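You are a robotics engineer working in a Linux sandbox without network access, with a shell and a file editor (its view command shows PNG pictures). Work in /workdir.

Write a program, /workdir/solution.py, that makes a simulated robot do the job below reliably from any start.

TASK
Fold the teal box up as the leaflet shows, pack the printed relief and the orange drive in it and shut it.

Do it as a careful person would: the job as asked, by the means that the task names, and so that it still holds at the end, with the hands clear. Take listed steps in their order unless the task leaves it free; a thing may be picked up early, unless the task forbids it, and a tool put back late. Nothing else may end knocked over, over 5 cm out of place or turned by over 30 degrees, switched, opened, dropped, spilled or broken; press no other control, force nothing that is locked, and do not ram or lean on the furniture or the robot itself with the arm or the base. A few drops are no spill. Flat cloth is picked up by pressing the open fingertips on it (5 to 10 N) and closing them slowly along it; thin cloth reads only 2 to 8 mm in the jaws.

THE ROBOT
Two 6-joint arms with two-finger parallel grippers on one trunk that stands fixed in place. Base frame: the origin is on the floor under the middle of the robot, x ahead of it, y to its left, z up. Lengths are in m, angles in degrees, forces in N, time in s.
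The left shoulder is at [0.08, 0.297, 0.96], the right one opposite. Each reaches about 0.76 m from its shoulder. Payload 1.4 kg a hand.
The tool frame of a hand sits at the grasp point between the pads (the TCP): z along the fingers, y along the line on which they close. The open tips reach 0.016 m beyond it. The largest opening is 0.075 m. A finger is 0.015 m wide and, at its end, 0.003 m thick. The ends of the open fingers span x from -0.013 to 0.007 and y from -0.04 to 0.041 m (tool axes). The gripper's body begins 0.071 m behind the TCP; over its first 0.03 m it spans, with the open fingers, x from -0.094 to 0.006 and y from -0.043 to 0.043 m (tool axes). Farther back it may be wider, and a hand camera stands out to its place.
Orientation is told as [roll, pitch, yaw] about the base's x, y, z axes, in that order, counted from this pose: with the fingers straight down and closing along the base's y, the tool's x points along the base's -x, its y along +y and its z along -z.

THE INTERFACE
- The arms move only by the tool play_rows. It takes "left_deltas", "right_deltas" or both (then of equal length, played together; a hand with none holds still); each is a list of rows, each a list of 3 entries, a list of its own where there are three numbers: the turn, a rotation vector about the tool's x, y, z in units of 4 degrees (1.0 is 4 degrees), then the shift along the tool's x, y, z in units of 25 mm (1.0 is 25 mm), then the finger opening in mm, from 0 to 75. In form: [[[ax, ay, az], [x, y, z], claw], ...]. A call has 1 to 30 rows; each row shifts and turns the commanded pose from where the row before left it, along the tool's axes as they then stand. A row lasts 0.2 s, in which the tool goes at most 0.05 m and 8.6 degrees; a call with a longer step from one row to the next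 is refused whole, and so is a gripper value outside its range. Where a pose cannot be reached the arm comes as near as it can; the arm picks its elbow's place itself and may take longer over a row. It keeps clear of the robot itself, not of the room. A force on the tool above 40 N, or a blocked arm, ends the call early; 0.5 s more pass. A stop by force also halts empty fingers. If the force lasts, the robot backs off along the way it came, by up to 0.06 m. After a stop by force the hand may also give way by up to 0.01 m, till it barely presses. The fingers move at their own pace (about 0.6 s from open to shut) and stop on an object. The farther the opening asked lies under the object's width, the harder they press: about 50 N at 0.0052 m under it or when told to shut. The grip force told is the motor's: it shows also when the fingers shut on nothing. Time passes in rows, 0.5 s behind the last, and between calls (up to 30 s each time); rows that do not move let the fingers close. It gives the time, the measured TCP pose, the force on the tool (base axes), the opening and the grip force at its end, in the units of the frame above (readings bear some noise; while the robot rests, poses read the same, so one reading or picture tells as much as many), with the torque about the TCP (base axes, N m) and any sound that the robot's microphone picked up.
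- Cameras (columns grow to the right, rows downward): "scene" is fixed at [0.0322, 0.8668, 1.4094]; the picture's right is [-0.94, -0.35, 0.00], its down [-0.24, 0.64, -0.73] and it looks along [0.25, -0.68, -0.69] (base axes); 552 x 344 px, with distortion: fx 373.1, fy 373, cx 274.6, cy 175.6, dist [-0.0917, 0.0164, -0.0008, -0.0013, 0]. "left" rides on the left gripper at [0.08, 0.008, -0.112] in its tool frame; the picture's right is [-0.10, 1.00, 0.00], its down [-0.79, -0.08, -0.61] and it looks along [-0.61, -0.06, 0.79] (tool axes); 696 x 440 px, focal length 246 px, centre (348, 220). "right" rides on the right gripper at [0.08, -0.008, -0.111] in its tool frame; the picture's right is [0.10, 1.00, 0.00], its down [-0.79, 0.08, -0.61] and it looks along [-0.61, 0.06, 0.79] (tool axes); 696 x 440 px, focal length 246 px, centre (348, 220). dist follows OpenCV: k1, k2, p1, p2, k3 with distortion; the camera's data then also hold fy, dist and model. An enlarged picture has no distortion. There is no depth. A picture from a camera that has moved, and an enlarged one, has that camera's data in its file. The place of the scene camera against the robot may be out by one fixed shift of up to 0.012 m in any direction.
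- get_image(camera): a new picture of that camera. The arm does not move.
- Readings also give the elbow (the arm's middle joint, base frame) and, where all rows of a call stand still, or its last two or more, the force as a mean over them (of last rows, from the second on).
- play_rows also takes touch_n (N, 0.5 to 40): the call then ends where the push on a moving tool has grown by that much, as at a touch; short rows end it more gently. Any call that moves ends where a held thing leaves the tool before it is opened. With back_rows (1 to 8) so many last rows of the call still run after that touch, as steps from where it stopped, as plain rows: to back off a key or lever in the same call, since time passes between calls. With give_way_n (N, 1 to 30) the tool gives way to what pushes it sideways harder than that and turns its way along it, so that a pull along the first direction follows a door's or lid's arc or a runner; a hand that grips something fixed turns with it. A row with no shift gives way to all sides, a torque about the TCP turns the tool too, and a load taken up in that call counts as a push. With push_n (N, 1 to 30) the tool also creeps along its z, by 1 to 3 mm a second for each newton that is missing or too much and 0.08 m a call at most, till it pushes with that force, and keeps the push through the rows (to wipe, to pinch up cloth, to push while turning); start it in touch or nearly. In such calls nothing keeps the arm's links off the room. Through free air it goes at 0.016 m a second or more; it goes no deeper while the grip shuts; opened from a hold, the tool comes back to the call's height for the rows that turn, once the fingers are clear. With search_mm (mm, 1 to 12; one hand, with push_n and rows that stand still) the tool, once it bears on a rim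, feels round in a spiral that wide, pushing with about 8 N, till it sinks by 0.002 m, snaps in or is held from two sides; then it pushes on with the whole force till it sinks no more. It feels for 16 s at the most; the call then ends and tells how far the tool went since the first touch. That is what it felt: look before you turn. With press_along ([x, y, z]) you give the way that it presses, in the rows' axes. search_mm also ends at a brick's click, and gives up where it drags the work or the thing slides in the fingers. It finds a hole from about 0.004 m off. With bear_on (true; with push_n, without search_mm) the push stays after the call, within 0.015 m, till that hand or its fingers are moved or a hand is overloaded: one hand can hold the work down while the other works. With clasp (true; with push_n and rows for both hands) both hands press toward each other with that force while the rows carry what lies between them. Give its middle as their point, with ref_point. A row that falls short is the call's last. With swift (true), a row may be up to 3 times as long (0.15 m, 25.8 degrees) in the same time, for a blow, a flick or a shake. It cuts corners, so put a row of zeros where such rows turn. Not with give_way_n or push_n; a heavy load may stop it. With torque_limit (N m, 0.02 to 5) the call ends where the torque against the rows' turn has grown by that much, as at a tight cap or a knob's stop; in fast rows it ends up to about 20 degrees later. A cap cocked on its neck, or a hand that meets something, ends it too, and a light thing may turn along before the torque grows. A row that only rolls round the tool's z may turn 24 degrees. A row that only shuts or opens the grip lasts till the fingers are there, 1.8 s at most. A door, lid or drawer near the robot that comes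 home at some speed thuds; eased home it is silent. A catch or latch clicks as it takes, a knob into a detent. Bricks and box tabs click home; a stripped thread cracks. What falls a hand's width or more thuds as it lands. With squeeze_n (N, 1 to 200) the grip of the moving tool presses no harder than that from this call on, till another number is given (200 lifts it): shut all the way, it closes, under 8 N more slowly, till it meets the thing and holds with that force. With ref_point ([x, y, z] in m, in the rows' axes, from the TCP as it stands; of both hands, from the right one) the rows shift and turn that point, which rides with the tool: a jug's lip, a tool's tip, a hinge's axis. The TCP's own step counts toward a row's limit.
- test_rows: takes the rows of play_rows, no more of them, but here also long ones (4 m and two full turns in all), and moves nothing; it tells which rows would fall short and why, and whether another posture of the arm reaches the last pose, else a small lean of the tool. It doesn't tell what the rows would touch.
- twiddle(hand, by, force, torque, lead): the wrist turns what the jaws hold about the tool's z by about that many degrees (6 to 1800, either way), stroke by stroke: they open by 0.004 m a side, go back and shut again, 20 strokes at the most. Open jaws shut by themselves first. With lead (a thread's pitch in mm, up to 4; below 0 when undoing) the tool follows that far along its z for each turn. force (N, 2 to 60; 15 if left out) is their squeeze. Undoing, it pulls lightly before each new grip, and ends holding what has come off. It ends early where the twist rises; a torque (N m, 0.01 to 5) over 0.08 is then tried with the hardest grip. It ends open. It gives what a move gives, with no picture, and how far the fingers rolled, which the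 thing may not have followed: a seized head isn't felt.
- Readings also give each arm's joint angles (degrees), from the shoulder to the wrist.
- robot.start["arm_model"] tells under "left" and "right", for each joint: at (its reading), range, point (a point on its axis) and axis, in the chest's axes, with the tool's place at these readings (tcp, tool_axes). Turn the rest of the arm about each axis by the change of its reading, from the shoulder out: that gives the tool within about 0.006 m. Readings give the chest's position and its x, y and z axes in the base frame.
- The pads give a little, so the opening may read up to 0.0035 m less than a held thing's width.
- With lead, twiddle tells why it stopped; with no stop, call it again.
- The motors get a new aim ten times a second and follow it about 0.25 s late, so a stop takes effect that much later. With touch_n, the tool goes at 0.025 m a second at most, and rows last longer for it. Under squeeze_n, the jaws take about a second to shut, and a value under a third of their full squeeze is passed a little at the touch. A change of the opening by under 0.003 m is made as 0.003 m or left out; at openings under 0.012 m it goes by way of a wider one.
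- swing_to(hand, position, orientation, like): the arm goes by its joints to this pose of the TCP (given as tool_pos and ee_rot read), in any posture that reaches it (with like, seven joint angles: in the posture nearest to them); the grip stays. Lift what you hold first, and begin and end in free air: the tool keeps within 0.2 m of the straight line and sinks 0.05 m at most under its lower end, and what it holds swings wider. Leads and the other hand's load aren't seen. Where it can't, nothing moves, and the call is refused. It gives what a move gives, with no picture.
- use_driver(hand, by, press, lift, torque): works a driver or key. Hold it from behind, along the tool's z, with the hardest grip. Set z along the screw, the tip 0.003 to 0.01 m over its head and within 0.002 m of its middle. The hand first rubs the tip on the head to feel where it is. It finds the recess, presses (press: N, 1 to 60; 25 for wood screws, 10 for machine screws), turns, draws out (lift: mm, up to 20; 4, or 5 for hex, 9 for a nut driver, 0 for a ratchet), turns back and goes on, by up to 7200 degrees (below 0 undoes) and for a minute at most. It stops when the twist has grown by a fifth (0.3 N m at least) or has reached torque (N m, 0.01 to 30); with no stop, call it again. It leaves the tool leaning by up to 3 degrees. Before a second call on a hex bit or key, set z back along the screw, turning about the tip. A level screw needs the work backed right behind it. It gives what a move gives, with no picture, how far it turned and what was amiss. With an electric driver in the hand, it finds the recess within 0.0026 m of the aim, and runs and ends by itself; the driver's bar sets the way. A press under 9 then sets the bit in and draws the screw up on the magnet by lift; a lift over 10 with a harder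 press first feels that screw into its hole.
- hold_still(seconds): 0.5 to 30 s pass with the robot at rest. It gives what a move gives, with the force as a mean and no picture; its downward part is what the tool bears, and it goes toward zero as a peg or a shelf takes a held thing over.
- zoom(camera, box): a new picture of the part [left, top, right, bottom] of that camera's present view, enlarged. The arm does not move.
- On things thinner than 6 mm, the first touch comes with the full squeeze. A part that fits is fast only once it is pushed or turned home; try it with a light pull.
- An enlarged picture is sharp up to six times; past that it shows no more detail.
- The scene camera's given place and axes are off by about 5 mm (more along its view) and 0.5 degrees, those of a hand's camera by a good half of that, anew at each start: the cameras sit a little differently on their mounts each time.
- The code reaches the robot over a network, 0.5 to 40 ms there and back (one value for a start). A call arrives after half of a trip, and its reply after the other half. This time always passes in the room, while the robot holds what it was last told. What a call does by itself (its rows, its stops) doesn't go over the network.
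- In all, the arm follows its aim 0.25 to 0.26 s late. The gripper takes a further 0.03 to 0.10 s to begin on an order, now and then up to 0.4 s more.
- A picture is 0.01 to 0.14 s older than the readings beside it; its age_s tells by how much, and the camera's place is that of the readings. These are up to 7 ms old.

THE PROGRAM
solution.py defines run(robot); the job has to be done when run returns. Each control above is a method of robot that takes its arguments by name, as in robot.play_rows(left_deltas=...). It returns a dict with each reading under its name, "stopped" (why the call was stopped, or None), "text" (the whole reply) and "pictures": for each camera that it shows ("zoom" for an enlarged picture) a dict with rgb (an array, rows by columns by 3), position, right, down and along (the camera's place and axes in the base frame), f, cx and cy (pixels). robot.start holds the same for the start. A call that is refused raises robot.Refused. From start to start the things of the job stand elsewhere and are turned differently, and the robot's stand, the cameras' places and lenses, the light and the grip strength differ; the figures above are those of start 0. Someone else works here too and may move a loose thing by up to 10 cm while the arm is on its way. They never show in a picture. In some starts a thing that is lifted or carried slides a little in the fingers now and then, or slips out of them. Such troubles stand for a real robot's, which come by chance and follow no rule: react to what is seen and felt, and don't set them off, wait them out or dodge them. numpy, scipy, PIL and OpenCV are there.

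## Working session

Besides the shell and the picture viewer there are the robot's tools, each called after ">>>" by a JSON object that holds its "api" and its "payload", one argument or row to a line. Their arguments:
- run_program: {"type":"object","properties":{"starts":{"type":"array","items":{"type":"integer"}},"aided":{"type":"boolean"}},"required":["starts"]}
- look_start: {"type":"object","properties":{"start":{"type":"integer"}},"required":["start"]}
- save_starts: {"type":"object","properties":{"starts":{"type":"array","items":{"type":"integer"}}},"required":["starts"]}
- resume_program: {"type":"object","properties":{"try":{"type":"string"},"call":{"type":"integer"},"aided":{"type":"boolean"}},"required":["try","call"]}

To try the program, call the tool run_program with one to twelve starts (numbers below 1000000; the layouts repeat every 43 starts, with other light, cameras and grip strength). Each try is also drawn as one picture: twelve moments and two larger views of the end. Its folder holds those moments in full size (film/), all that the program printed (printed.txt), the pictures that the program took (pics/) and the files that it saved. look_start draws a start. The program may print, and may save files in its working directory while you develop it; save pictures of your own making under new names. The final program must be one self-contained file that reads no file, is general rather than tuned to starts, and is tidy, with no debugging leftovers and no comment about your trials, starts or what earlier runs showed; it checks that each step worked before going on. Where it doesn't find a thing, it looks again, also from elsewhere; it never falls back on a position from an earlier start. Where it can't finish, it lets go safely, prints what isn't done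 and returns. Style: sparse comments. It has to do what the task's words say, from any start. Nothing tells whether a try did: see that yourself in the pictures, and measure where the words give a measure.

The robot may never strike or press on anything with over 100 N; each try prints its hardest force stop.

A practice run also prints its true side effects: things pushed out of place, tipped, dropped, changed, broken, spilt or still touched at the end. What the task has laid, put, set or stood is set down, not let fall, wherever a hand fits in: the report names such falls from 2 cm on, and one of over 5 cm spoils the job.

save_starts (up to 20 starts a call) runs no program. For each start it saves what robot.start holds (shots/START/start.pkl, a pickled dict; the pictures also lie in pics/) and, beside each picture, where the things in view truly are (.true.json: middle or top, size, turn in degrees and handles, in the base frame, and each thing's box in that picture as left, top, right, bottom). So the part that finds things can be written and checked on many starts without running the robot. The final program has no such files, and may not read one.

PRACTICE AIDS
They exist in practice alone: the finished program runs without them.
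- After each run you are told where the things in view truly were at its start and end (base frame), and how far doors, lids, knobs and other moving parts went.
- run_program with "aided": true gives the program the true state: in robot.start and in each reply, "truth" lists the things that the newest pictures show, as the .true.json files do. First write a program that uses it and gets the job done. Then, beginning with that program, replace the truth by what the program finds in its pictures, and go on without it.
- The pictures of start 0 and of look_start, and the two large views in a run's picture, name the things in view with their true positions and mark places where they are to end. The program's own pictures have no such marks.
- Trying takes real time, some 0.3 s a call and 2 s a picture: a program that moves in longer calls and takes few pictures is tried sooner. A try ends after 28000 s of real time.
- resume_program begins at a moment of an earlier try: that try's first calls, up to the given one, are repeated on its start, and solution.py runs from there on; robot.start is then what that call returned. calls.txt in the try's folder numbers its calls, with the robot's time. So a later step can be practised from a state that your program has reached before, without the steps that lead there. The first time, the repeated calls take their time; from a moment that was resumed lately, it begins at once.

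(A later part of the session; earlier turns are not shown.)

```bash
cd /workdir; cat src/b_world.py src/c_arm.py
```

```text
from b_vision import *


def corners(xs, ys, zs):
    return np.array([(x, y, z) for x in xs for y in ys for z in zs], float)


class Ground:
    """A plan of the table: its near edge, its right end, and how much room there is at each place."""
    CELL, CORNER = 5.0, np.array([50, -700])
    GRID = np.dstack([*(CORNER[:, None, None] + CELL * np.mgrid[:180, :290]), np.full((180, 290), TABLE)])

    def __init__(self, views, box):
        seen = wood = 0
        for pic, T in views:
            px = pic.project(T, self.GRID)
            near = 1 / (1 + (norm(self.GRID - T[:3, 3], axis=2) / 350) ** 4)
            seen, wood = seen + near * sample(pic.shown, px), wood + near * sample(pic.shown * pic.wood, px)
        card = np.zeros(self.GRID.shape[:2], 'u1')
        for outline in CARD.outlines():
            cv2.fillConvexPoly(card, np.int32(self.cells(apply(box, outline)) + 0.5), 1)
        wood, known = wood > 0.55 * seen + 1e-3, (seen > 1e-2) & (card == 0)
        x, y = self.GRID[..., 0], self.GRID[..., 1]

        def begin(region, axis):
            share = (wood & region).sum(axis) / ((known & region).sum(axis) + 5)
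            return np.argmax(np.convolve(share > 0.6, np.ones(10), 'valid') > 9)

        self.edge = x[begin((y > -250) & (y < 450), 1), 0]
        self.end = y[0, begin((x > self.edge + 30) & (x < self.edge + 220), 0)]
        taken = ~wood & (cv2.dilate(card, np.ones((3, 3), 'u1')) == 0) & (x > self.edge + 120) & (y > self.end + 30)
        disc = cv2.getStructuringElement(cv2.MORPH_ELLIPSE, (19, 19))
        blocked = cv2.dilate(cv2.morphologyEx(taken.astype('u1'), cv2.MORPH_OPEN, disc), np.ones((7, 7), 'u1')) & taken
        self.field = self.CELL * (cv2.distanceTransform(1 - blocked, cv2.DIST_L2, 5) - cv2.distanceTransform(blocked, cv2.DIST_L2, 5))

    def cells(self, P):
        return ((np.asarray(P)[..., :2] - self.CORNER) / self.CELL)[..., ::-1]

    def room(self, P):
        """Distance to the leaflet, which leans away."""
        return (sample(self.field, self.cells(P), 200) + 0.4 * (P[:, 2] - TABLE)).min()

    def support(self, P):
        return (P[:, :2] - [self.edge, self.end]).min()


class Thing:
    """A block-shaped thing to pack; its pose has x along its length."""

    def __init__(self, name, size):
        self.name, self.size, self.pose = name, size, None
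        length, width, height = size
        self.corners = corners((-length / 2, length / 2), (-width / 2, width / 2), (0, height))
        self.points = corners(np.linspace(-0.5, 0.5, 13) * length, np.linspace(-0.5, 0.5, 7) * width, (0, height))

    def distance(self, T, P):
        return (np.abs(apply(inv(T), P)[:, :2]) - np.array(self.size[:2]) / 2).max(1).min()

    def evidence(self, pic):
        own = pic.orange
        if self.name == 'drive':
            count, labels = cv2.connectedComponents(own.astype('u1'))
            filled = np.zeros(own.shape, 'u1')
            for k in np.where(np.bincount(labels.ravel()) > 40)[0][1:]:
                cv2.fillConvexPoly(filled, cv2.convexHull(np.argwhere(labels == k)[:, ::-1].astype('i4')), 1)
            own = own | (filled > 0) & ~pic.wood & (pic.teal < 0.5)
        else:
            own = ~(pic.wood | pic.orange | (pic.teal > 0.5))
        return (2 * own.astype('f4') - 1) * pic.shown

    def candidates(self, pic, T, evidence, allowed):
        plan = sample(evidence, pic.project(T, Ground.GRID + self.size[2] / 2 * Z)).astype('f4')
        yaws, scores = np.arange(0, 180, 15), []
        for yaw in yaws:
            shape = np.zeros((41, 41), 'u1')
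            px = (self.corners @ rot(Z, yaw).T)[:, 1::-1] / Ground.CELL + 20
            cv2.fillConvexPoly(shape, cv2.convexHull(np.int32(16 * px)), 1, shift=4)
            pattern = 2 * shape.astype('f4') - cv2.dilate(shape, np.ones((7, 7), 'u1'))
            scores.append(cv2.filter2D(plan, -1, pattern) / np.abs(pattern).sum())
        best = np.max(scores, 0) * allowed
        for _ in range(4):
            i, j = np.unravel_index(best.argmax(), best.shape)
            if best[i, j] > 0.3:
                yield np.r_[Ground.GRID[i, j, :2], yaws[np.argmax(scores, 0)[i, j]]]
                best[max(i - 10, 0):i + 11, max(j - 10, 0):j + 11] = 0

    def find(self, pic, T, allowed, floor=0):
        """The best match of the thing's silhouette: its quality, the share of it in view, and its pose."""
        evidence, found = self.evidence(pic), []

        def cover(p, grow=1.0):
            px = pic.outline(T, apply(raised(planar(*p), floor), self.corners * [(1 + grow) / 2, grow, 1]))
            low = np.clip(px.min(0), 0, 2000).astype(int)
            part = evidence[low[1]:max(int(px[:, 1].max()) + 2, 0), low[0]:max(int(px[:, 0].max()) + 2, 0)]
            mask = np.zeros(part.shape, 'u1')
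            if part.size:
                cv2.fillConvexPoly(mask, np.int32(16 * (px - low)), 1, shift=4)
            return np.array([part[mask > 0].sum(), np.abs(part[mask > 0]).sum(), cv2.contourArea(px)])

        for p in self.candidates(pic, T, evidence, allowed):
            for step in (6, 6, 4, 4, 2, 2, 1, 1):
                p = max((p + step * d for d in corners(*[(0, -1, 1)] * 3)), key=lambda q: cover(q)[0])
            inner, ring = cover(p), cover(p, 1.5) - cover(p, 1.15)
            quality = (inner[0] / (inner[1] + 1) - ring[0] / (ring[1] + 1)) / 2
            if inner[1] > max(0.5 * inner[2], 120):
                found.append((quality, min(inner[1] / inner[2], 1), raised(planar(*p), floor)))
        return max((f for f in found if f[0] > 0.6), key=lambda f: f[0], default=None)
from b_world import *


class Stopped(Trouble):
    pass


def aim(T, gap=None, force=(0, 0, 0), off=0):
    """A waypoint for the fingertips' middle, with a force to exert `off` along the closing line."""
    force = np.asarray(force, float)
    return T, gap, np.r_[force, np.cross(off * T[:3, 1], force)]


def moved(M, point):
    T, gap, wrench = point if isinstance(point, tuple) else aim(point)
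    return M @ T, gap, (wrench.reshape(2, 3) @ M[:3, :3].T).ravel()


class Arm:
    """Kinematics of one soft arm. Forces are exerted by commanding the joints' spring deflection."""
    JOINTS = [0, 1, 3, 4, 5, 6]
    STIFF = np.radians([80e3, 80e3, 80e3, 10e3, 10e3, 10e3])
    SAG = np.array([0, 65, 80, 280, 350, 0]) * 1e-6
    PLAY = np.array([0.14, 0.02, 0.02, 0.04, 0.07, 0.08])
    LAG = np.array([0.13, 0.35, 0.3, 0.22, 0.2, 0.22])
    MASS = np.array([1.3, 0.9, 0.45, 0.35, 0.7])
    TIP = pose([0, 0, 16])
    FINGER = np.array([(0, -6, 3), (27, -31, 6.5), (47, -49, 16), (60, -90, 27), (75, -90, 27)])

    def __init__(self, start, hand):
        model = start['arm_model'][hand]
        chest = pose(1000 * np.array(start['chest position']), np.array(start['chest axes']).T)
        self.hand, self.side = hand, 1 if hand == 'left' else -1
        self.zero, self.limits = np.array(model['at'])[self.JOINTS], np.array(model['range'], float)[self.JOINTS].T
        self.pivots = apply(chest, 1000 * np.array(model['point'])[self.JOINTS])
        self.axes = np.array([unit(chest[:3, :3] @ model['axis'][j]) for j in self.JOINTS])
        tool = Rotation.from_matrix(chest[:3, :3] @ np.array(model['tool_axes']).T).as_matrix()
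        self.home = pose(apply(chest, 1000 * np.array(model['tcp'])), tool)
        self.error, self.base, self.fix = np.zeros(12), np.eye(4), np.eye(4)
        self.q, self.way = self.zero.copy(), np.zeros(6)
        self.read(start)
        self.mount = inv(self.chain(self.q)[0]) @ Picture(start['pictures'][hand]).T
        self.gap = min(self.opening, 75)
        self.adopt()

    def chain(self, q):
        R, t, pivots, axes = np.eye(3), np.zeros(3), [], []
        for p, axis, angle in zip(self.pivots, self.axes, q - self.zero):
            pivots.append(R @ p + t)
            axes.append(R @ axis)
            turn = rot(axis, angle)
            t, R = t + R @ (p - turn @ p), R @ turn
        return pose(t, R) @ self.home, np.array(pivots), np.array(axes)

    def inverse(self, T, q, bounds=(-180, 180), weight=3.5):
        """weight: how many mm of miss a degree of miss counts for."""
        for _ in range(50):
            F, P, A = self.chain(q)
            miss = np.r_[T[:3, 3] - F[:3, 3], weight * rotvec(T[:3, :3] @ F[:3, :3].T)]
            if norm(miss) < 0.01:
                break
            J = np.vstack([np.radians(np.cross(A, F[:3, 3] - P)).T, weight * A.T])
            for _ in range(2):
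                d = np.linalg.solve(J.T @ J + 0.003 * np.eye(6), J.T @ miss)
                J[:, (q <= bounds[0]) & (d < 0) | (q >= bounds[1]) & (d > 0)] = 0
            last, q = q, np.clip(q + d * min(1, 23 / (np.abs(d).max() + 1e-9)), *bounds)
            if np.abs(q - last).max() < 1e-3:
                break
        return q, norm(miss)

    def read(self, reply):
        T = pose(1000 * np.array(reply[self.hand + '_tool_pos']), rpy(*reply[self.hand + '_ee_rot']))
        q = self.inverse(T, np.array(reply[self.hand + '_joint angles'])[self.JOINTS])[0]
        self.way, self.q = np.clip(self.way + (q - self.q) / 0.2, -1, 1), q
        self.force = np.array(reply[self.hand + '_wrist_force'])
        self.opening, self.grip = 1000 * reply[self.hand + '_finger_gap'], reply[self.hand + '_grip_force']

    def adopt(self):
        """Takes the measured posture as the commanded one."""
        self.sent, self.meant = self.q.copy(), self.q.copy()
        self.wrench, self.trim = np.zeros(6), np.zeros(6)
        self.goal = self.tip(self.meant)

    def weight(self, q):
        T, P, A = self.chain(q)
        centres = np.vstack([(P[1:5] + P[2:6]) / 2, P[5] + 40 * T[:3, 2]])
        moment = np.cumsum((centres * self.MASS[:, None])[::-1], 0)[::-1]
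        lever = moment - np.cumsum(self.MASS[::-1])[::-1, None] * P[1:]
        return np.r_[0, (np.cross(lever, -9.81 * Z) * A[1:]).sum(1)]

    def bent(self):
        """The present posture with the links' give and the joints' play."""
        d = self.sent - self.q
        load = self.STIFF * np.sign(d) * np.maximum(np.abs(d) - self.LAG, 0)
        return self.q + self.SAG * (self.weight(self.q) - load) - self.PLAY * self.way

    def tip(self, q=None):
        q = self.bent() if q is None else q + self.SAG * self.weight(q)
        return self.fix @ self.base @ self.chain(q + self.error[:6])[0] @ self.TIP

    def eye(self, q=None, error=None):
        q, error = self.bent() if q is None else q, self.error if error is None else error
        return self.base @ self.chain(q + error[:6])[0] @ self.mount @ shift(error[6:])

    def shape(self, gap):
        """Corners of the hand's convex parts, from the fingertips' middle."""
        rings = [[corners((x, 6), (s * gap / 2, s * (gap / 2 + thick)), (-h,)) for h, x, thick in self.FINGER] for s in (1, -1)]
        return [np.vstack(pair) for r in rings for pair in zip(r, r[1:])] + [corners((-94, 0), (-47, 47), (-125, -78))]

    def clearance(self, T, gap, P):
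        """How far the hand and its camera stay from these points."""
        Q = apply(inv(T), P)
        x, y, h = Q[:, 0], np.abs(Q[:, 1]) - gap / 2, -Q[:, 2]
        back, thick = [np.interp(h, self.FINGER[:, 0], self.FINGER[:, k]) for k in (1, 2)]
        fingers = np.max([-h, 0.75 * (back - x), x - 6, -y, y - thick], 0)
        return min(fingers.min(), norm(Q - [80, 0, -128], axis=1).min() - 26)

    def joints(self, T, near, weight=3.5):
        offset = self.error[:6] + self.SAG * self.weight(near)
        bounds = self.limits + offset + [[1, 1, 16, 1, 1, 1], [-1] * 6]
        q, miss = self.inverse(inv(self.fix @ self.base) @ T @ inv(self.TIP), near + offset, bounds, weight)
        return q - self.error[:6] - self.SAG * self.weight(q), miss

    def bearing(self, p):
        return atan2(*(p - self.pivots[0])[1::-1])

    def bias(self, q, wrench):
        F, P, A = self.chain(q)
        J = np.cross(A, (F @ self.TIP)[:3, 3] - P)
        bias = (J @ wrench[:3] + A @ wrench[3:]) * (1 / self.STIFF + self.SAG)
        return bias * min(1, 103 / (norm(np.radians(bias) @ J) + 1e-9))

    def posture(self, T, wrench=np.zeros(6)):
        """Joint angles for a pose, and their margin to the limits and the trunk (below zero if out of reach)."""
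        turn = self.zero[0] + self.axes[0, 2] * (self.bearing(T[:3, 3]) - self.bearing(self.home[:3, 3]))
        for roll in (0, -85, 85):
            q, miss = self.joints(T, np.array([turn, 55, 80, 35, 90, roll]))
            if miss < 0.1:
                sent = q + self.bias(q, wrench)
                wrist = min(self.chain(k)[1][3:, 0].min() for k in (q, sent))
                return q, min(*(sent - self.limits[0]), *(self.limits[1] - sent), q[2] - 28, wrist - 228)
        return q, -miss

    def margin(self, *points):
        return min(self.posture(*(p[::2] if isinstance(p, tuple) else (p,)))[1] for p in points)

    def command(self, T, gap, wrench):
        """Joint command for a waypoint, with a lead against the joints' friction. At a limit, the tilt yields."""
        q, miss = self.joints(T, self.meant)
        if miss > 0.1:
            q, miss = self.joints(T, self.meant, 0.4)
        if miss > 8:
            raise Stopped('the %s hand cannot reach there' % self.hand)
        if np.abs(q - self.meant).max() > 1e-3:
            self.trim = (self.LAG + self.PLAY) * np.tanh((q - self.meant) / 0.15)
        self.meant, self.goal, self.gap, self.wrench = q, T, gap, wrench
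        return np.r_[np.clip(q + self.trim + self.bias(q, wrench), *self.limits), gap]

    def step(self, q0, q1):
        return unshift(inv(self.chain(q0[:6])[0]) @ self.chain(q1[:6])[0])

    def miss(self):
        return (self.tip() - self.goal)[:3, 3]


class Mover:
    """Plays waypoints on the robot and keeps the arms' state."""

    def __init__(self, robot):
        self.robot = robot
        self.left, self.right = self.arms = Arm(robot.start, 'left'), Arm(robot.start, 'right')
        self.clicks, self.held = 0, None

    def other(self, arm):
        return self.right if arm is self.left else self.left

    def call(self, name, **arguments):
        try:
            reply = getattr(self.robot, name)(**arguments)
        except self.robot.Refused as refusal:
            raise Stopped('a call was refused: %s' % refusal)
        if 'left_tool_pos' in reply:
            for arm in self.arms:
                arm.read(reply)
        self.clicks += str(reply.get('heard')).count('click')
        return reply

    def hold(self, seconds):
        self.call('hold_still', seconds=seconds)

    def send(self, arm, plan, **options):
        """Plays joint commands, cut into rows that keep within the limits of a row."""
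        way = [np.r_[arm.sent, plan[0][6]]]
        for command in plan:
            s = arm.step(way[-1], command)
            way += list(np.linspace(way[-1], command, int(max(norm(s[:3]) / 46, norm(s[3:]) / 8)) + 2)[1:])
        steps = [(arm.step(a, b), float(np.clip(b[6], 0, 75))) for a, b in zip(way, way[1:31])]
        rows = [[(s[3:] / 4).tolist(), (s[:3] / 25).tolist(), gap] for s, gap in steps]
        reply = self.call('play_rows', **{arm.hand + '_deltas': rows}, **options)
        arm.sent, rest = way[len(rows)][:6], way[len(rows) + 1:]
        stop = reply.get('stopped') or ('out of reach' if 'out of reach' in reply.get('text', '') else '')
        row = re.search(r'row (\d+).*left the tool', stop)
        if row and not self.held:
            # Card that slips out from between the pads ends the call too.
            arm.sent, rest = arm.q.copy(), way[min(int(row[1]) + 1, len(way) - 1):]
        elif stop:
            arm.adopt()
            raise Stopped('a move was cut short: %s' % stop)
        if rest:
            self.send(arm, rest, **options)

    def go(self, arm, *way, pace=35, **options):
        """Moves along straight lines through the waypoints, at most `pace` mm a row."""
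        plan = []
        for point in way:
            T, gap, wrench = point if isinstance(point, tuple) else aim(point)
            T0, gap0, wrench0 = arm.goal, arm.gap, arm.wrench
            gap = gap0 if gap is None else gap
            d = unshift(inv(T0) @ T)
            n = int(max(norm(d[:3]) / pace, norm(d[3:]) / 7, norm((wrench - wrench0)[:3]) / 5) - 1e-6) + 1
            for t in np.arange(1, n + 1) / n:
                plan.append(arm.command(mix(T0, T, t), gap0 + t * (gap - gap0), wrench0 + t * (wrench - wrench0)))
        self.send(arm, plan, **options)

    def route(self, arm, T):
        """Poses on the way to T by the joints, never lower than the lower end."""
        q0, q1 = arm.meant, arm.posture(T)[0]
        fine = [arm.tip(q) for q in np.linspace(q0, q1, int(np.abs(q1 - q0).max() / 1.5) + 2)]
        floor, way = min(fine[0][2, 3], T[2, 3]), [fine[0]]
        for P, after in zip(fine[1:], fine[2:]):
            d = unshift(inv(way[-1]) @ after)
            if norm(d[:3]) > 38 or norm(d[3:]) > 6.9:
                way.append(raised(P, max(floor - P[2, 3], 0)))
        return way[1:] + [T]

    def travel(self, arm, point, gap=None):
        T, gap = point[:2] if isinstance(point, tuple) else (point, gap)
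        self.go(arm, *[aim(P, gap) for P in self.route(arm, T)], pace=44)
        self.resync(arm)

    def resync(self, arm):
        """In free air: mends the record of the command where a stop has changed it."""
        if np.abs(arm.q + arm.LAG * arm.way - arm.sent).max() > 1.3:
            goal, gap = arm.goal, arm.gap
            arm.adopt()
            arm.sent = arm.q + arm.LAG * arm.way
            self.go(arm, aim(goal, gap))

    def settle(self, arm, within=1.5):
        """In free air: trims the command until the tips are where they should be."""
        self.resync(arm)
        for _ in range(2):
            if norm(arm.miss()) > within:
                arm.trim = np.clip(arm.trim + 0.8 * (arm.meant - arm.q + arm.PLAY * arm.way), -1.1, 1.1)
                self.send(arm, [np.r_[np.clip(arm.meant + arm.trim, *arm.limits), arm.gap]])
```

```bash
cd /workdir; cat src/d_eyes.py src/e_things.py
```

```text
from c_arm import *


class Watcher(Mover):
    """Keeps the box's place and hinge angles up to date from the hand cameras."""

    def __init__(self, robot):
        super().__init__(robot)
        self.box, self.angles, self.ground, self.views = None, {}, None, []

    def picture(self, arm, data=None):
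        pic = Picture(data or self.call('get_image', camera=arm.hand)['pictures'][arm.hand])
        for part in arm.shape(arm.opening):
            pic.hide(inv(arm.TIP) @ arm.mount, part)
        if self.ground is None:
            self.views.append((pic, arm, arm.bent()))
        return pic

    def look(self, arm, *scans, span=15):
        """Each scan is (hinge, low, high) or a list of options for hinges that may have moved far."""
        scans = [[{s[0]: a} for a in np.arange(s[1], s[2] + 1, 3)] if isinstance(s, tuple) else s for s in scans]
        for span in (span, 40, 120):
            pic = self.picture(arm)
            eye = arm.eye()
            fit = CARD.track(pic, inv(self.box) @ eye, self.angles, scans, span)
            if fit['count'] >= 35 and fit['share'] >= (0.45 if fit['count'] > 90 else 0.55):
                break
        else:
            raise Trouble('the box is not where it was expected')
        seen = eye @ inv(fit['T'])
        self.box = planar(*flat(seen))
        arm.fix = self.box @ inv(seen)
        arm.goal = arm.tip(arm.meant)
        self.angles = {k: a if 'ear' in k else max(a, 0) for k, a in fit['angles'].items()}
        return fit

    def facing(self, arm, p, lean=0, turn=0, roll=0):
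        """A pose with the fingers down at p, leaning away from the arm's foot."""
        return pose(p, rot(Z, arm.bearing(p)) @ rpy(roll, -lean, 0) @ rot(Z, turn))

    def park(self, arm):
        self.travel(arm, self.facing(arm, np.array([290, 430 * arm.side, TABLE + 190])), 75)

    def sight(self, arm, yaws, pic=None):
        """Finds the flat blank anywhere in this hand's picture."""
        pic = pic or self.picture(arm)
        fits = [CARD.refine(pic, inv(B) @ arm.eye(), {}, {}, (16, 12, 9, 6, 4, 3, 2, 2), (40, 40, 30, 5, 5, 8))
                for B in CARD.search(pic, arm.eye(), yaws)]
        return max((f for f in fits if f['count'] > 70 and f['share'] > 0.7), key=lambda f: f['count'], default=None)

    def find_box(self):
        arm = self.left
        yaws, spots = np.arange(-180, 180, 4), [(420, 220), (330, 30), (340, 360), (340, 190)]
        fit = self.sight(arm, yaws, self.picture(arm, self.robot.start['pictures'][arm.hand]))
        self.picture(self.right, self.robot.start['pictures']['right'])
        while not fit:
            if not spots:
                raise Trouble('the flat box is not to be seen')
            self.travel(arm, pose([*spots.pop(), TABLE + 260], rpy(0, -8, 0)), 75)
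            fit = self.sight(arm, yaws)
        self.box = planar(*flat(arm.eye() @ inv(fit['T'])))
        return [(arm.bent(), fit)]

    def calibrate(self, arm, views):
        """Finds the arm's joint and camera errors from views of the flat blank."""
        spots = apply(self.box, [[0, v, 0] for v in range(-60, 200, 20)])
        spot = spots[norm(spots[:, :2] - [380, 170 * arm.side], axis=1).argmin()]
        foot, known = arm.pivots[0] * [1, 1, 0], self.box
        out = unit(spot * [1, 1, 0] - foot)
        for back, height, lean, turn, roll in ((50, 150, 8, 0, 0), (120, 160, 5, 55, 0), (80, 105, 20, 20, -25),
                                               (80, 105, 20, -20, 25), (120, 125, 12, -55, 0)):
            for r in np.arange(min((spot - foot) @ out - back, 370 / max(out[0], 0.8)), 150, -10):
                T = self.facing(arm, foot + r * out + (TABLE + height) * Z, lean, turn, roll)
                if arm.margin(T) > 6:
                    self.travel(arm, T, 75)
                    fit = self.sight(arm, flat(self.box)[2] + np.arange(-12, 13, 3))
                    if fit:
                        views.append((arm.bent(), fit))
                        known = self.adjust(arm, views, known)
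                    break
        if len(views) < 3:
            raise Trouble('the %s hand cannot see the box' % arm.hand)
        if arm is self.left:
            self.box = planar(*flat(known))
        arm.base = self.box @ inv(known)
        arm.goal = arm.tip(arm.meant)

    def adjust(self, arm, views, box):
        """Fits the arm's errors and the box's place, as this arm would read it, to the views."""
        spread = np.array([1, 1, 1, 2.5, 2.5, 2.5, 2, 2, 3, 0.25, 0.25, 0.25, 99, 99, 3, 0.4, 0.4, 99])
        level = planar(*flat(box))
        roots = [np.linalg.cholesky(fit['H'] + 1e-6 * np.eye(6)).T / np.sqrt(fit['count']) / 0.2 for _, fit in views]

        def residuals(x):
            into = inv(level @ shift(x[12:]))
            misfit = [root @ unshift(into @ arm.eye(q, x[:12]) @ inv(fit['T'])) for root, (q, fit) in zip(roots, views)]
            return np.r_[np.ravel(misfit), x / spread]

        x = least_squares(residuals, np.r_[arm.error, np.zeros(6)], loss='soft_l1', f_scale=3).x
        arm.error = x[:12]
        arm.goal = arm.tip(arm.meant)
        return level @ shift(x[12:])

    def angle(self, *names):
        return sum(self.angles.get(name, 0) for name in names)


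class Crease:
    """Hand poses in the plane across a crease: s runs outward from it, z up from the table."""

    def __init__(self, job, arm, at, way, flip, lean=0, room=56):
        self.job, self.arm, self.origin, self.way = job, arm, np.r_[at, 0.0], np.r_[way, 0.0]
        self.flip, self.lean, self.room, self.lead = flip, lean, room, 0

    def tips(self, s, z, roll, gap, force=(0, 0), outer=False, shut=None):
        """Puts the inner (or outer) fingertip at s, z; a positive roll lifts the outer one."""
        across = self.way * cos(roll) + Z * sin(roll)
        R = frame(self.way * sin(roll) - Z * cos(roll), self.flip * np.cross(Z, self.way)) @ rot(Y, -self.lean)
        half = -gap / 2 if outer else gap / 2
        T = self.job.box @ pose(self.origin + s * self.way + z * Z + half * across, R)
        push = self.job.box[:3, :3] @ (force[0] * self.way + force[1] * Z)
        return aim(T, gap if shut is None else shut, push, -half * np.sign(R[:, 1] @ across))

    def where(self):
        """Measured (s, z) of the inner and the outer fingertip."""
        T = inv(self.job.box) @ self.arm.tip()
        half = T[:3, 1] * np.sign(T[:3, 1] @ self.way) * self.arm.opening / 2
        return (T[:3, 3] - self.origin + [-half, half]) @ np.c_[self.way, Z]
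from d_eyes import *


class Handler(Watcher):
    """Finds, shifts and carries the things to pack."""

    def __init__(self, robot):
        super().__init__(robot)
        self.things = [Thing('relief', (118, 52, 20)), Thing('drive', (95, 52, 18))]

    def note(self, *words):
        pass

    def lift(self, arm, height, gap=None):
        self.go(arm, aim(arm.goal, gap), raised(arm.goal, max(TABLE + height - arm.goal[2, 3], 1)))

    def lookouts(self):
        spots = ((330, -210, 0, 0), (400, -130, 22, -35), (390, -260, 22, 35), (290, -60, -6, 0), (290, -340, -6, 0),
                 (370, 60, 15, 0), (470, -200, 30, 0))
        return [self.facing(self.right, np.array([x, y, TABLE + 200]), lean, turn) for x, y, lean, turn in spots]

    def spy(self, thing, pic, eye, share=0.9):
        """Looks for the thing in one picture; true if it was seen clearly."""
        x, y = Ground.GRID[..., 0], Ground.GRID[..., 1]
        found = thing.find(pic, eye, (x > self.ground.edge) & (y > self.ground.end) & (x < 820) & (self.ground.field > -30))
        if found and (found[1] > share or thing.pose is None):
            thing.pose = found[2]
        self.note(None, thing, found)
        return bool(found) and found[1] > share and norm((found[2] - eye)[:3, 3]) < 520

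    def search(self, things):
        arm, missing = self.right, list(things)
        self.lift(arm, 150, 75)
        for T in self.lookouts():
            if missing:
                self.travel(arm, T, 75)
                pic = self.picture(arm)
                missing = [thing for thing in missing if not self.spy(thing, pic, arm.eye())]
        for thing in missing:
            if thing.pose is None:
                raise Trouble('the %s is not to be seen' % thing.name)

    def survey(self):
        """Maps the table and finds the things on it."""
        for T in self.lookouts()[:2]:
            self.travel(self.right, T, 75)
            self.picture(self.right)
        views, self.views = [(pic, arm.eye(q)) for pic, arm, q in self.views], []
        self.ground = Ground(views, self.box)
        self.search([thing for thing in self.things if not any(self.spy(thing, *view) for view in views[:-3:-1])])

    def locate(self, thing):
        """Takes a close look at the thing, and searches for it if it has gone."""
        arm = self.right
        for attempt in range(3):
            p = thing.pose[:3, 3]
            out = unit((p - arm.pivots[0]) * [1, 1, 0])
            views = [self.facing(arm, p - back * out + 130 * Z, lean, 25 * attempt)
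                     for back, lean in ((0, 0), (-30, -8), (40, 12), (90, 25), (140, 35), (200, 40))]
            self.lift(arm, 110, 75)
            self.travel(arm, next((T for T in views if arm.margin(T) > 5), views[-1]), 75)
            if self.spy(thing, self.picture(arm), arm.eye(), 0.75):
                return
            thing.pose = None
            self.search([thing])
        raise Trouble('the %s is not to be made out' % thing.name)

    def card(self, B=None):
        return apply(self.box if B is None else B, CARD.place(CARD.frames(self.angles), slice(None, None, 3)))

    def others(self, thing):
        return np.vstack([apply(other.pose, other.points) for other in self.things if other is not thing])

    def fits(self, thing, T, gap):
        """Whether the right hand has room at this pose."""
        arm, card = self.right, self.card()
        near = np.vstack([self.others(thing), card[card[:, 2] > TABLE + 8]])
        hand = apply(T, np.vstack(arm.shape(gap) + [[80, 0, -128]]))
        room = self.ground.room(hand) - min(self.ground.room(apply(thing.pose, thing.corners)), 8)
        return arm.clearance(T, gap, near) > 2 and room > 0 and hand[-1, 2] > TABLE + 45

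    def grip(self, P, lean):
        return P @ pose([4 * sin(lean), 0, 6.5 + 4 * sin(lean)], rpy(0, -lean, 0))

    def grips(self, P, lean):
        """The reachable ones of the two ways to hold a thing across its width."""
        options = [self.grip(P @ pose(R=rot(Z, turn)), lean) for turn in (0, 180)]
        return [T for T in options if self.right.margin(T, raised(T, 65), T @ pose(-60 * Z)) > 7]

    def carry(self, thing, targets, leans, height):
        """Brings the thing to the first target that can be reached. None if there is none."""
        picks = [(lean, T, gap) for gap in (75, 63) for lean in leans for T in self.grips(thing.pose, lean) if self.fits(thing, T, gap)]
        plan = next(((*pick, G) for Q in targets for pick in picks for G in self.grips(Q, pick[0]) if self.fits(thing, G, 52)), None)
        if plan is None:
            return None
        lean, T, gap, G = plan
        if self.take(thing, T, gap, lean):
            self.bring(G, lean, height)
            thing.pose = G @ inv(self.grip(np.eye(4), lean))
            self.put(G)
        return True

    def take(self, thing, T, gap, lean):
        arm, before = self.right, thing.pose
        self.travel(arm, raised(T @ pose(-60 * Z), 35), 75)
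        self.go(arm, T @ pose(-60 * Z))
        if not self.spy(thing, self.picture(arm), arm.eye(), 0.55):
            return False
        dx, dy, yaw = flat(thing.pose) - flat(before)
        if np.hypot(dx, dy) > 20 or abs(wrap(yaw, 180)) > 15:
            return False
        T = pose(thing.pose[:3, 3], rot(Z, wrap(yaw, 180))) @ pose(-before[:3, 3]) @ T
        self.go(arm, aim(T @ pose(-32 * Z), gap))
        self.settle(arm)
        self.go(arm, T, T, pace=7)
        if arm.miss()[2] < 6:
            self.go(arm, aim(T, 55), *[aim(T, 40)] * 5, squeeze_n=40)
            if 45 < arm.opening < 56:
                self.held = T, lean
                return True
        self.go(arm, *[aim(T, gap)] * 3, T @ pose(-60 * Z))
        return False

    def bring(self, G, lean, height):
        """Carries the held thing level and low to above G."""
        arm, tilt = self.right, rpy(0, -lean, 0)
        self.go(arm, raised(arm.goal, max(G[2, 3] + height - arm.goal[2, 3], 1)), pace=15)
        way = [pose([*P[:2, 3], G[2, 3] + height], rot(Z, atan2(-P[0, 1], P[1, 1])) @ tilt) for P in self.route(arm, raised(G, height))]
        self.go(arm, *way, pace=25)
        self.settle(arm)
        if not 45 < arm.opening < 56:
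            raise Trouble('a thing slipped from the fingers')

    def put(self, G):
        arm = self.right
        self.go(arm, raised(G, 12), pace=10)
        if arm.miss()[2] > 9:
            raise Trouble('a thing met something on its way down')
        self.go(arm, raised(G, -3), raised(G, -3), pace=4)
        self.held = None
        self.go(arm, *[aim(raised(G, -1), 58)] * 4, raised(G, 25), pace=8)
        self.go(arm, raised(G, 70), aim(raised(G, 100), 75))

    def slide(self, arm, path, gap, press):
        """Presses on something with the fingertips and takes it along."""
        T, G = path[0], path[-1]
        self.travel(arm, raised(T, 75), gap)
        self.go(arm, raised(T, 10))
        self.settle(arm, 3)
        self.go(arm, raised(T, -3), aim(T, gap, -press * Z), pace=4)
        before, lead = arm.tip(), np.zeros(3)

        def toward(P, way):
            return aim(P, gap, 0.33 * press * way / max(norm(way), 3) - press * Z)

        def short():
            return (G - T - arm.tip() + before)[:3, 3] * [1, 1, 0]

        self.go(arm, toward(T, (path[1] - T)[:3, 3]), *[toward(B, (B - A)[:3, 3]) for A, B in zip(path, path[1:])])
        for _ in range(3):
            if norm(short()) > 4:
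                lead += 0.7 * short()
                self.go(arm, toward(pose(lead) @ G, short()))
        G = pose(-short()) @ G
        self.go(arm, aim(G, gap, -press * Z), G, raised(G, 110))

    def pull(self, thing, targets):
        """Slides a thing that can't be gripped where it lies."""
        arm, P = self.right, thing.pose

        def swept(Q):
            return min(thing.distance(pose(p, P[:3, :3]), self.others(thing)) for p in np.linspace(P, Q, 12)[2:, :3, 3])

        for Q in sorted(targets[:40], key=lambda Q: swept(Q) < 3)[:4]:
            for lean, turn in ((0, 0), (20, 0), (32, 90), (32, -90), (45, 90), (45, -90), (56, 90), (56, -90)):
                T = self.facing(arm, P[:3, 3] + (thing.size[2] + 2 * sin(lean)) * Z, lean, turn)
                steps = np.linspace(0, 1, int(norm((Q - P)[:3, 3]) / 12) + 2)
                path = [self.facing(arm, T[:3, 3] + t * (Q - P)[:3, 3], lean, turn) for t in steps]
                if arm.margin(*[aim(K, 0, -7 * Z) for K in (T, path[-1])], raised(T, 75)) > 6 and self.fits(thing, T, 0):
                    self.slide(arm, path, 0, 7)
                    thing.pose = pose(Q[:3, 3], P[:3, :3])
                    return
        raise Trouble('the %s is out of reach' % thing.name)

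    def in_way(self, thing, P, boxes, spare=0):
        """Whether a thing at P would hinder the box on its way through these poses, or the work at the last."""
        u, v, _ = np.abs(apply(inv(boxes[-1]), apply(P, thing.points))).T - spare
        if 'inner' not in self.angles and ((u < 138) & (v < 200) | (u < 55) & (v < 238)).any():
            return True
        gaps = [thing.distance(P, self.card(B)) for B in boxes]
        return min(gaps) < (spare or min(gaps[0], 3) - 4)

    def shelves(self, thing, boxes):
        """Free places on the table from which the thing can be packed, the handiest first."""
        places = sorted(corners(range(310, 520, 20), range(-400, -40, 20), (90, 50, 130)),
                        key=lambda p: norm((p - [400, -190, 90]) * [1, 1, 0.7]))
        found, others = [], self.others(thing)
        for Q in (planar(*p) for p in places):
            P = apply(Q, thing.corners)
            if (min(self.ground.room(P) - 15, self.ground.support(P), thing.distance(Q, others) - 18) > 12
                    and not self.in_way(thing, Q, boxes, 12) and self.grips(Q, 30)):
                found.append(Q)
            if len(found) == 25:
                break
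        return found

    def shift_aside(self, thing, boxes):
        targets = self.shelves(thing, boxes)
        if not targets:
            raise Trouble('there is no room for the %s' % thing.name)
        if not self.carry(thing, targets, (10, 0, 20, 30, 38), 58 if self.angles else 36):
            self.pull(thing, targets)
        self.locate(thing)

    def clear(self, boxes):
        for thing in sorted(self.things, key=lambda thing: thing.pose[0, 3]):
            if self.in_way(thing, thing.pose, boxes):
                self.park(self.left)
                self.locate(thing)
                for _ in range(4):
                    if self.in_way(thing, thing.pose, boxes):
                        self.shift_aside(thing, boxes)
```

```bash
cd /workdir; cat src/f_stage.py src/g_fold.py
```

```text
from e_things import *


class Stager(Handler):
    """Slides the box to where a step can be done. A need is a hand, its key poses, and spots that it lands on."""

    def slacks(self, B, needs):
        x, y, yaw = flat(B)
        yield min(32 - abs(y - 140), 3 * (12 - abs(yaw)))
        yield min(self.ground.room(self.card(B)) - 4, self.ground.support(apply(B, corners((-60,), (-87, 130), (0,)))))
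        for _, _, spots in needs:
            yield min(self.ground.room(apply(B, spots)), self.ground.support(apply(B, spots)))
        for arm, way, _ in needs:
            for point in way:
                yield arm.margin(moved(B, point))

    def best_place(self, needs):
        best = (-np.inf, None)
        places = corners(range(335, 450, 10), (140, 122, 158), (0, 4, -4, 8, -8))
        for B in (planar(*p) for p in sorted(places, key=lambda p: norm((p - [388, 140, 0]) * [1, 2.5, 9]))):
            least = np.inf
            for slack in self.slacks(B, needs):
                least = min(least, slack)
                if least <= best[0] + 1:
                    break
            else:
                best = (least, B)
            if best[0] >= 12:
                break
        return best

    def stage(self, *needs, within=None):
        """Meets the first need, and if it can the later ones too."""
        needs = [(arm, [moved(inv(self.box), point) for point in way], spots) for arm, way, spots in needs]
        if not within and min(self.slacks(self.box, needs[:1])) > 0:
            return
        for count in sorted({len(needs), min(len(needs), 2), 1}, reverse=True):
            slack, goal = self.best_place(needs[:count])
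            if slack > 6:
                break
        for _ in range(8):
            if abs(wrap(flat(goal)[2] - flat(self.box)[2])) > 60:
                self.drag(goal)
        for attempt in range(8):
            off = flat(goal) - flat(self.box)
            near = np.abs([off[0], off[1] / 2, 3 * wrap(off[2])]).max() < (within or 20) + 2 * attempt
            if near and min(self.slacks(self.box, needs[:count])) > min(slack - 5, 0) - attempt / 2:
                return
            self.drag(goal)
        raise Trouble('the box does not slide into place')

    def holds(self):
        """Ways to take the box along: a pose of the left hand, and how hard it presses (not at all where it grips a side)."""
        sides = [(s, self.angle('side+' if s > 0 else 'side-')) for s in sorted((1, -1), key=lambda s: s * self.box[0, 0])]
        for (s, angle), lean, flip in itertools.product(sides, (0, 15, 30), (-1, 1)):
            if angle > 70:
                c = Crease(self, self.left, [81.5 * s, 20], [s, 0], flip, lean)
                yield c.tips(*(26 * ray(angle) - 1.5 * ray(angle - 90)), angle - 90, 3)[0], 0
            elif angle < 3:
                # Where the panels' corners meet, the table resists a twist least.
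                yield self.box @ pose([77 * s, 108.5, 3], rpy(0, -lean, 90 + 90 * flip)), 19
        for lean, v in itertools.product((0, 12, 24, 36, 48), (0, 180, 240)):
            yield self.facing(self.left, apply(self.box, [0, v, 3]), lean), 11

    def drag(self, goal):
        """Slides the box toward the goal. Pressing fingertips slip a little in a turn, so they turn farther."""
        arm, hub = self.left, np.array([0, 108.0, 3])
        turn = wrap(flat(goal)[2] - flat(self.box)[2])
        start, end = apply(self.box, hub), apply(goal, hub)
        if abs(turn) > 60:
            turn, end = self.turnabout(start, end, turn)
        steps = np.linspace(0, 1, int(max(norm(end - start) / 12, abs(turn) / 5)) + 2)
        boxes = [planar(*(start + t * (end - start))[:2], flat(self.box)[2] + t * turn) @ pose(-hub[1] * Y) for t in steps]
        self.clear(boxes[::len(boxes) // 10 + 1] + [boxes[-1], goal])
        self.lift(self.right, 120)
        self.park(self.right)
        for T, press in self.holds():
            path = [B @ inv(self.box) @ T for B in boxes]
            path = [pose(P[:3, 3], rot(Z, 0.3 * t * turn * (press > 0)) @ P[:3, :3]) for t, P in zip(steps, path)]
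            if arm.margin(*[aim(P, 0, -press * Z) for P in path[::len(path) // 6 + 1] + path[-1:]], raised(T, 75)) > 6:
                self.lift(arm, 90)
                self.box = boxes[-1]
                if press:
                    self.slide(arm, path, 75, press)
                else:
                    self.tow(arm, path)
                self.travel(arm, self.facing(arm, apply(self.box, [0, 60, 130])), 75)
                self.look(arm, span=120 if abs(turn) > 10 else 25)
                return
        raise Trouble('the box is out of reach')

    def tow(self, arm, path):
        T, G = path[0], path[-1]
        self.travel(arm, raised(T, 75), 30)
        self.go(arm, raised(T, 26))
        self.settle(arm)
        self.go(arm, T, *[aim(T, 0)] * 4, *path, pace=13, squeeze_n=20)
        self.settle(arm)
        self.go(arm, *[aim(G, 30)] * 3, raised(G, 30), raised(G, 90))

    def turnabout(self, start, end, turn):
        """A box that lies the wrong way round first goes where it has room, then its lid swings past the far side."""
        hubs = corners(range(460, 290, -10), (end[1], end[1] - 20, end[1] + 20), (TABLE + 3,))
        hub = max(hubs, key=lambda p: min(self.ground.room(p[None]) - 240, 3 * (self.ground.support(p[None]) - 70), 10)
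                  - abs(p[0] - max(end[0], self.ground.edge + 130)) / 20)
        return 0 if norm(hub - start) > 40 and abs(turn) > 140 else min(turn % 360 - 40, 55), hub
from f_stage import *


class Folder(Stager):
    """The hand moves that bend the card."""

    def pin(self, arm, u, v, press, lean=35, roll=0, brace=0):
        """Holds the card down with the shut fingertips."""
        options = [self.facing(arm, apply(self.box, [u, v, 3]), lean + k, 0, -roll * arm.side) for k in (0, -5, 5, -10, 10, -15, 15, -20)]
        T = next((T for T in options if arm.margin(aim(T, 0, -press * Z), raised(T, 90)) > 4), options[0])
        self.travel(arm, raised(T, 90), 0)
        self.go(arm, raised(T, 10))
        self.settle(arm, 3)
        self.go(arm, raised(T, -3), aim(T, 0, -press * Z), aim(T, 0, -press * Z - brace * self.box[:3, 1]), pace=4)

    def land(self, c, d, roll, height, gap=75):
        self.go(c.arm, c.tips(-d, height, roll, gap))
        self.settle(c.arm)
        self.go(c.arm, c.tips(-d, 7, roll, gap), pace=9)

    def let_go(self, c, d, roll):
        gap = c.arm.opening
        way = ((roll, 10, 20, 12), (roll, 20, 35, 10), (roll - 4, 65, 70, 8), (roll / 2, 75, 75, 6))
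        self.go(c.arm, *[c.tips(-d, 3, r, min(gap + wide, 75), (0, -force), shut=min(gap + wider, 75)) for r, wide, wider, force in way],
                c.tips(-d, 4, 7, 75, (0, -2)), c.tips(-d, 12, 0, 75))

    def catch(self, c, length, attempt, d=17, press=23):
        """Lifts a flat flap by friction on its edge, with the outer tip just down on the table."""
        arm, origin, gap = c.arm, c.origin, length + d
        squeeze, drop = ((16, 2.2), (14, 2.7), (17, 1.8), (13, 3.1))[attempt % 4]
        tilt = -atan2(drop, gap + 6)
        self.land(c, d, tilt, 14, gap + 6)
        self.go(arm, *[c.tips(-d, 3, tilt, gap + 6, (0, -force)) for force in (0, 5, press)], pace=2)
        inner, outer = c.where()
        c.origin = origin + (inner + [d, -3]) @ [c.way, Z]
        tilt = -atan2(2 * drop - (inner - outer)[1], gap + 3)
        self.go(arm, c.tips(-d, 3, tilt, gap + 6, (-5, -press)), *[c.tips(-d, 3, tilt, gap, (-5, -press), shut=length)] * 4, squeeze_n=squeeze)
        self.note(c, 'sq')
        c.origin = origin + (c.where()[0] + [d, -3]) @ [c.way, Z]
        self.go(arm, *[c.tips(-d, 3, roll, arm.opening, (-5, -press), shut=length) for roll in (0, 3, 6, 9, 12, 15, 18, 21, 24)])
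        self.note(c, 'roll')
        self.let_go(c, d, 24)
        c.origin = origin

    def pinch(self, c, length, angle, end, seconds, press=22, top=28):
        """Bends a flap further: one tip bears on the box, the other pad gets under the edge, the hand rolls."""
        arm, origin, d = c.arm, c.origin, min(69 - length * cos(angle), 0.78 * c.room)
        gap = d + length * cos(angle) + 1.5 * sin(angle)

        def bear(roll, gap, shut=None, force=press):
            return c.tips(-d, 3, roll, gap, (0, -force), shut=shut)

        self.land(c, d, -1, length * sin(angle) + 12)
        self.go(arm, bear(-1, 75, force=0), bear(-1, 75, force=5), bear(-1, 75), *[bear(-1, gap, gap - 8)] * 4, pace=2, squeeze_n=5)
        self.note(c, 'sq')
        c.origin = origin + (c.where()[0] + [d, -3]) @ [c.way, Z]
        lever = d + np.clip(arm.opening - gap, -6, 6)
        height = length * sin(angle) - 1.5 - 1.5 * cos(angle) + arm.opening * sin(1)
        way = []
        for roll in (*np.linspace(2, top, 9), top):
            rise = min(lever * sin(roll) + height + 1.5 * cos(roll), 0.9 * length)
            gap = lever * cos(roll) + np.sqrt(length ** 2 - rise ** 2) + 1.5 * sin(angle) - 1 - 2.5 * roll / top
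            way.append(bear(roll, min(gap, arm.opening), gap))
        self.go(arm, *way, squeeze_n=14)
        self.note(c, 'roll')
        if rise > 0.82 * length and end > top + 90:
            last = (lever * sin(end) + 1.5) / sin(end - top) - 2
            self.go(arm, *[bear(top, g) for g in np.linspace(gap, min(last, gap), 7)], squeeze_n=20)
            self.note(c, 'over')
        self.hold(seconds if rise > 0.82 * length else 2)
        self.let_go(c, d, top)
        c.origin = origin

    def overfold(self, c, length, angle, end, seconds, crush=0, press=18):
        """Closes the jaws over a standing flap, to lay it in past the upright."""
        edge = length * cos(angle) + 1.5
        d = min(68 - edge, c.room)

        def bear(roll, gap, force=press):
            return c.tips(-d, 3, roll, gap, (0, -force))

        self.land(c, d, 0, length + 10)
        self.go(c.arm, bear(0, 75, 0), bear(0, 75), pace=2, squeeze_n=30)
        path = []
        for a in np.linspace(93, end, int((end - 93) / 7) + 2):
            s, z = 0.72 * length * ray(a) + 1.5 * ray(a - 90) + [d, -1.5]
            roll = min(a - 88, 28, atan2(z, s))
            path.append((roll, (d * sin(a) + 1.5 + 1.5 * cos(a)) / sin(a - roll)))
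        self.go(c.arm, *[bear(0, gap) for gap in np.arange(d + edge, d + 3, -5)], *[bear(*k) for k in path])
        self.note(c, 'overfold')
        if crush and d > 53:
            self.crush(c, crush, seconds)
        else:
            self.hold(seconds)
        self.go(c.arm, *[bear(roll, gap + 6, 10) for roll, gap in path[:2:-2]], bear(8, 70, 8), c.tips(-d, 8, 0, 75))

    def crush(self, c, press, seconds):
        """Leans on the laid-in flap with the outer tip alone."""
        gap, reach = c.arm.opening, c.where()[1] - [0, 1.5]
        way = [c.tips(*([0, 1.5] + norm(reach) * ray(atan2(*reach[::-1]) + k)), roll, gap - k / 3, (-0.21 * press, -press), outer=True)
               for k, roll in ((4, 26), (9, 22), (15, 16), (20, 10))]
        self.go(c.arm, *way)
        self.note(c, 'crush')
        self.hold(seconds)
        self.note(c, 'held')
        self.go(c.arm, *way[2::-1])

    def crease(self, name):
        """The crease of a flap that one hand can raise, and the flap's length."""
        if name == 'top':
            return Crease(self, self.left, [-12, -129.5], [0, -1], -1, room=36), 47.1
        s = -1 if name[-1] == '-' else 1
        at, way, flip, length = {'side': ([81.5 * s, 30], [s, 0], s, 41.8), 'wing': ([77.1 * s, 221], [s, 0], -s, 33.5),
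                                 'flap': ([0, 292.5], [0, 1], 1, 32)}[name[:4]]
        return Crease(self, self.left, at, way, flip), length

    def flap_need(self, name):
        c, length = self.crease(name)
        way = [c.tips(length - 69, 3, -3, 75, (0, -22)), c.tips(-44, 3, 28, 50, (0, -22))]
        return c.arm, way, c.origin + (length + 14) * c.way + np.outer([-15, 15], np.cross(Z, c.way))

    def raise_flap(self, name, wanted, enough, end, seconds, crush=0):
        """Bends a flap again and again until it stays up."""
        (c, length), folds = self.crease(name), 0
        self.angles.setdefault(name, 0)
        self.lift(c.arm, 70)
        self.travel(c.arm, c.tips(-45, 75, 0, 75))
        self.look(c.arm, (name, 0, 110))
        for attempt in range(26):
            angle = self.angles[name]
            if angle >= (enough if folds else wanted) or folds == 4:
                break
            if angle < 6:
                self.catch(c, length, attempt)
            elif angle < 48:
                self.pinch(c, length, angle, min(end, 135), seconds)
            else:
                self.overfold(c, length, angle, min(end + 4 * folds * (end > 150), 170), min(seconds * (1 + folds), 25), crush)
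                folds += 1
            self.go(c.arm, raised(c.arm.goal, 45), c.tips(-45, 75, 0, 75))
            self.look(c.arm, (name, 0, 110))
        if self.angles[name] < enough - 4:
            raise Trouble('the %s does not stay up' % name.strip('+-'))

    def push_ear(self, arm, su, sv, angle, end, seconds, r=36):
        """Sweeps an ear inward with the shut fingers."""
        side, v = self.angle('side+' if su > 0 else 'side-'), sv * Y
        up, inward = su * cos(side) * X + sin(side) * Z, cos(side) * Z - su * sin(side) * X
        hinge = np.array([81.5 * su, 83.2 * sv, 1.5]) + 14 * up

        def at(a, lean, back=0):
            p = apply(self.box, hinge + r * (cos(a) * v + sin(a) * inward) + (6 + back) * (sin(a) * v - cos(a) * inward))
            return self.facing(arm, p, lean, -np.clip(wrap(sv * 90 + flat(self.box)[2] - arm.bearing(p)), -104, 104))

        lean = next((k for k in (0, 8, 16, 24, 32) if arm.margin(*[at(a, k) for a in (angle, 90, end)]) > 5), 40)
        start = at(angle, lean, 16 + 34 * cos(angle) * max(su * (inv(self.box) @ at(0, lean))[0, 0], 0))
        self.travel(arm, raised(start, 60), 0)
        self.go(arm, start)
        self.settle(arm, 2.5)
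        self.go(arm, *[at(a, lean) for a in np.linspace(angle, end, int((end - angle) / 10) + 2)])
        self.note(None, 'ear %d' % lean)
        self.hold(seconds)
        self.go(arm, *[at(a, lean) for a in np.linspace(end, 60, 6)], raised(at(60, lean), 85))

    def fold_ears(self, sv, wanted, end, seconds):
        arm = self.left if sv > 0 else self.right
        helper, names = self.other(arm), [('back ear' if sv > 0 else 'front ear') + k for k in '+-']
        self.lift(arm, 120)
        self.park(arm)
        self.pin(helper, 0, -105 * sv, 12)
        for su, name in zip((1, -1), names):
            for attempt in range(3):
                if self.angle(name) < wanted:
                    self.push_ear(arm, su, sv, self.angle(name), min(end + 5 * attempt, 170), seconds * (1 + attempt))
                    self.look(arm, (name, 0, 120))
        self.lift(helper, 100)
        if min(map(self.angle, names)) < wanted - 8:
            raise Trouble('an ear does not stay in')
```

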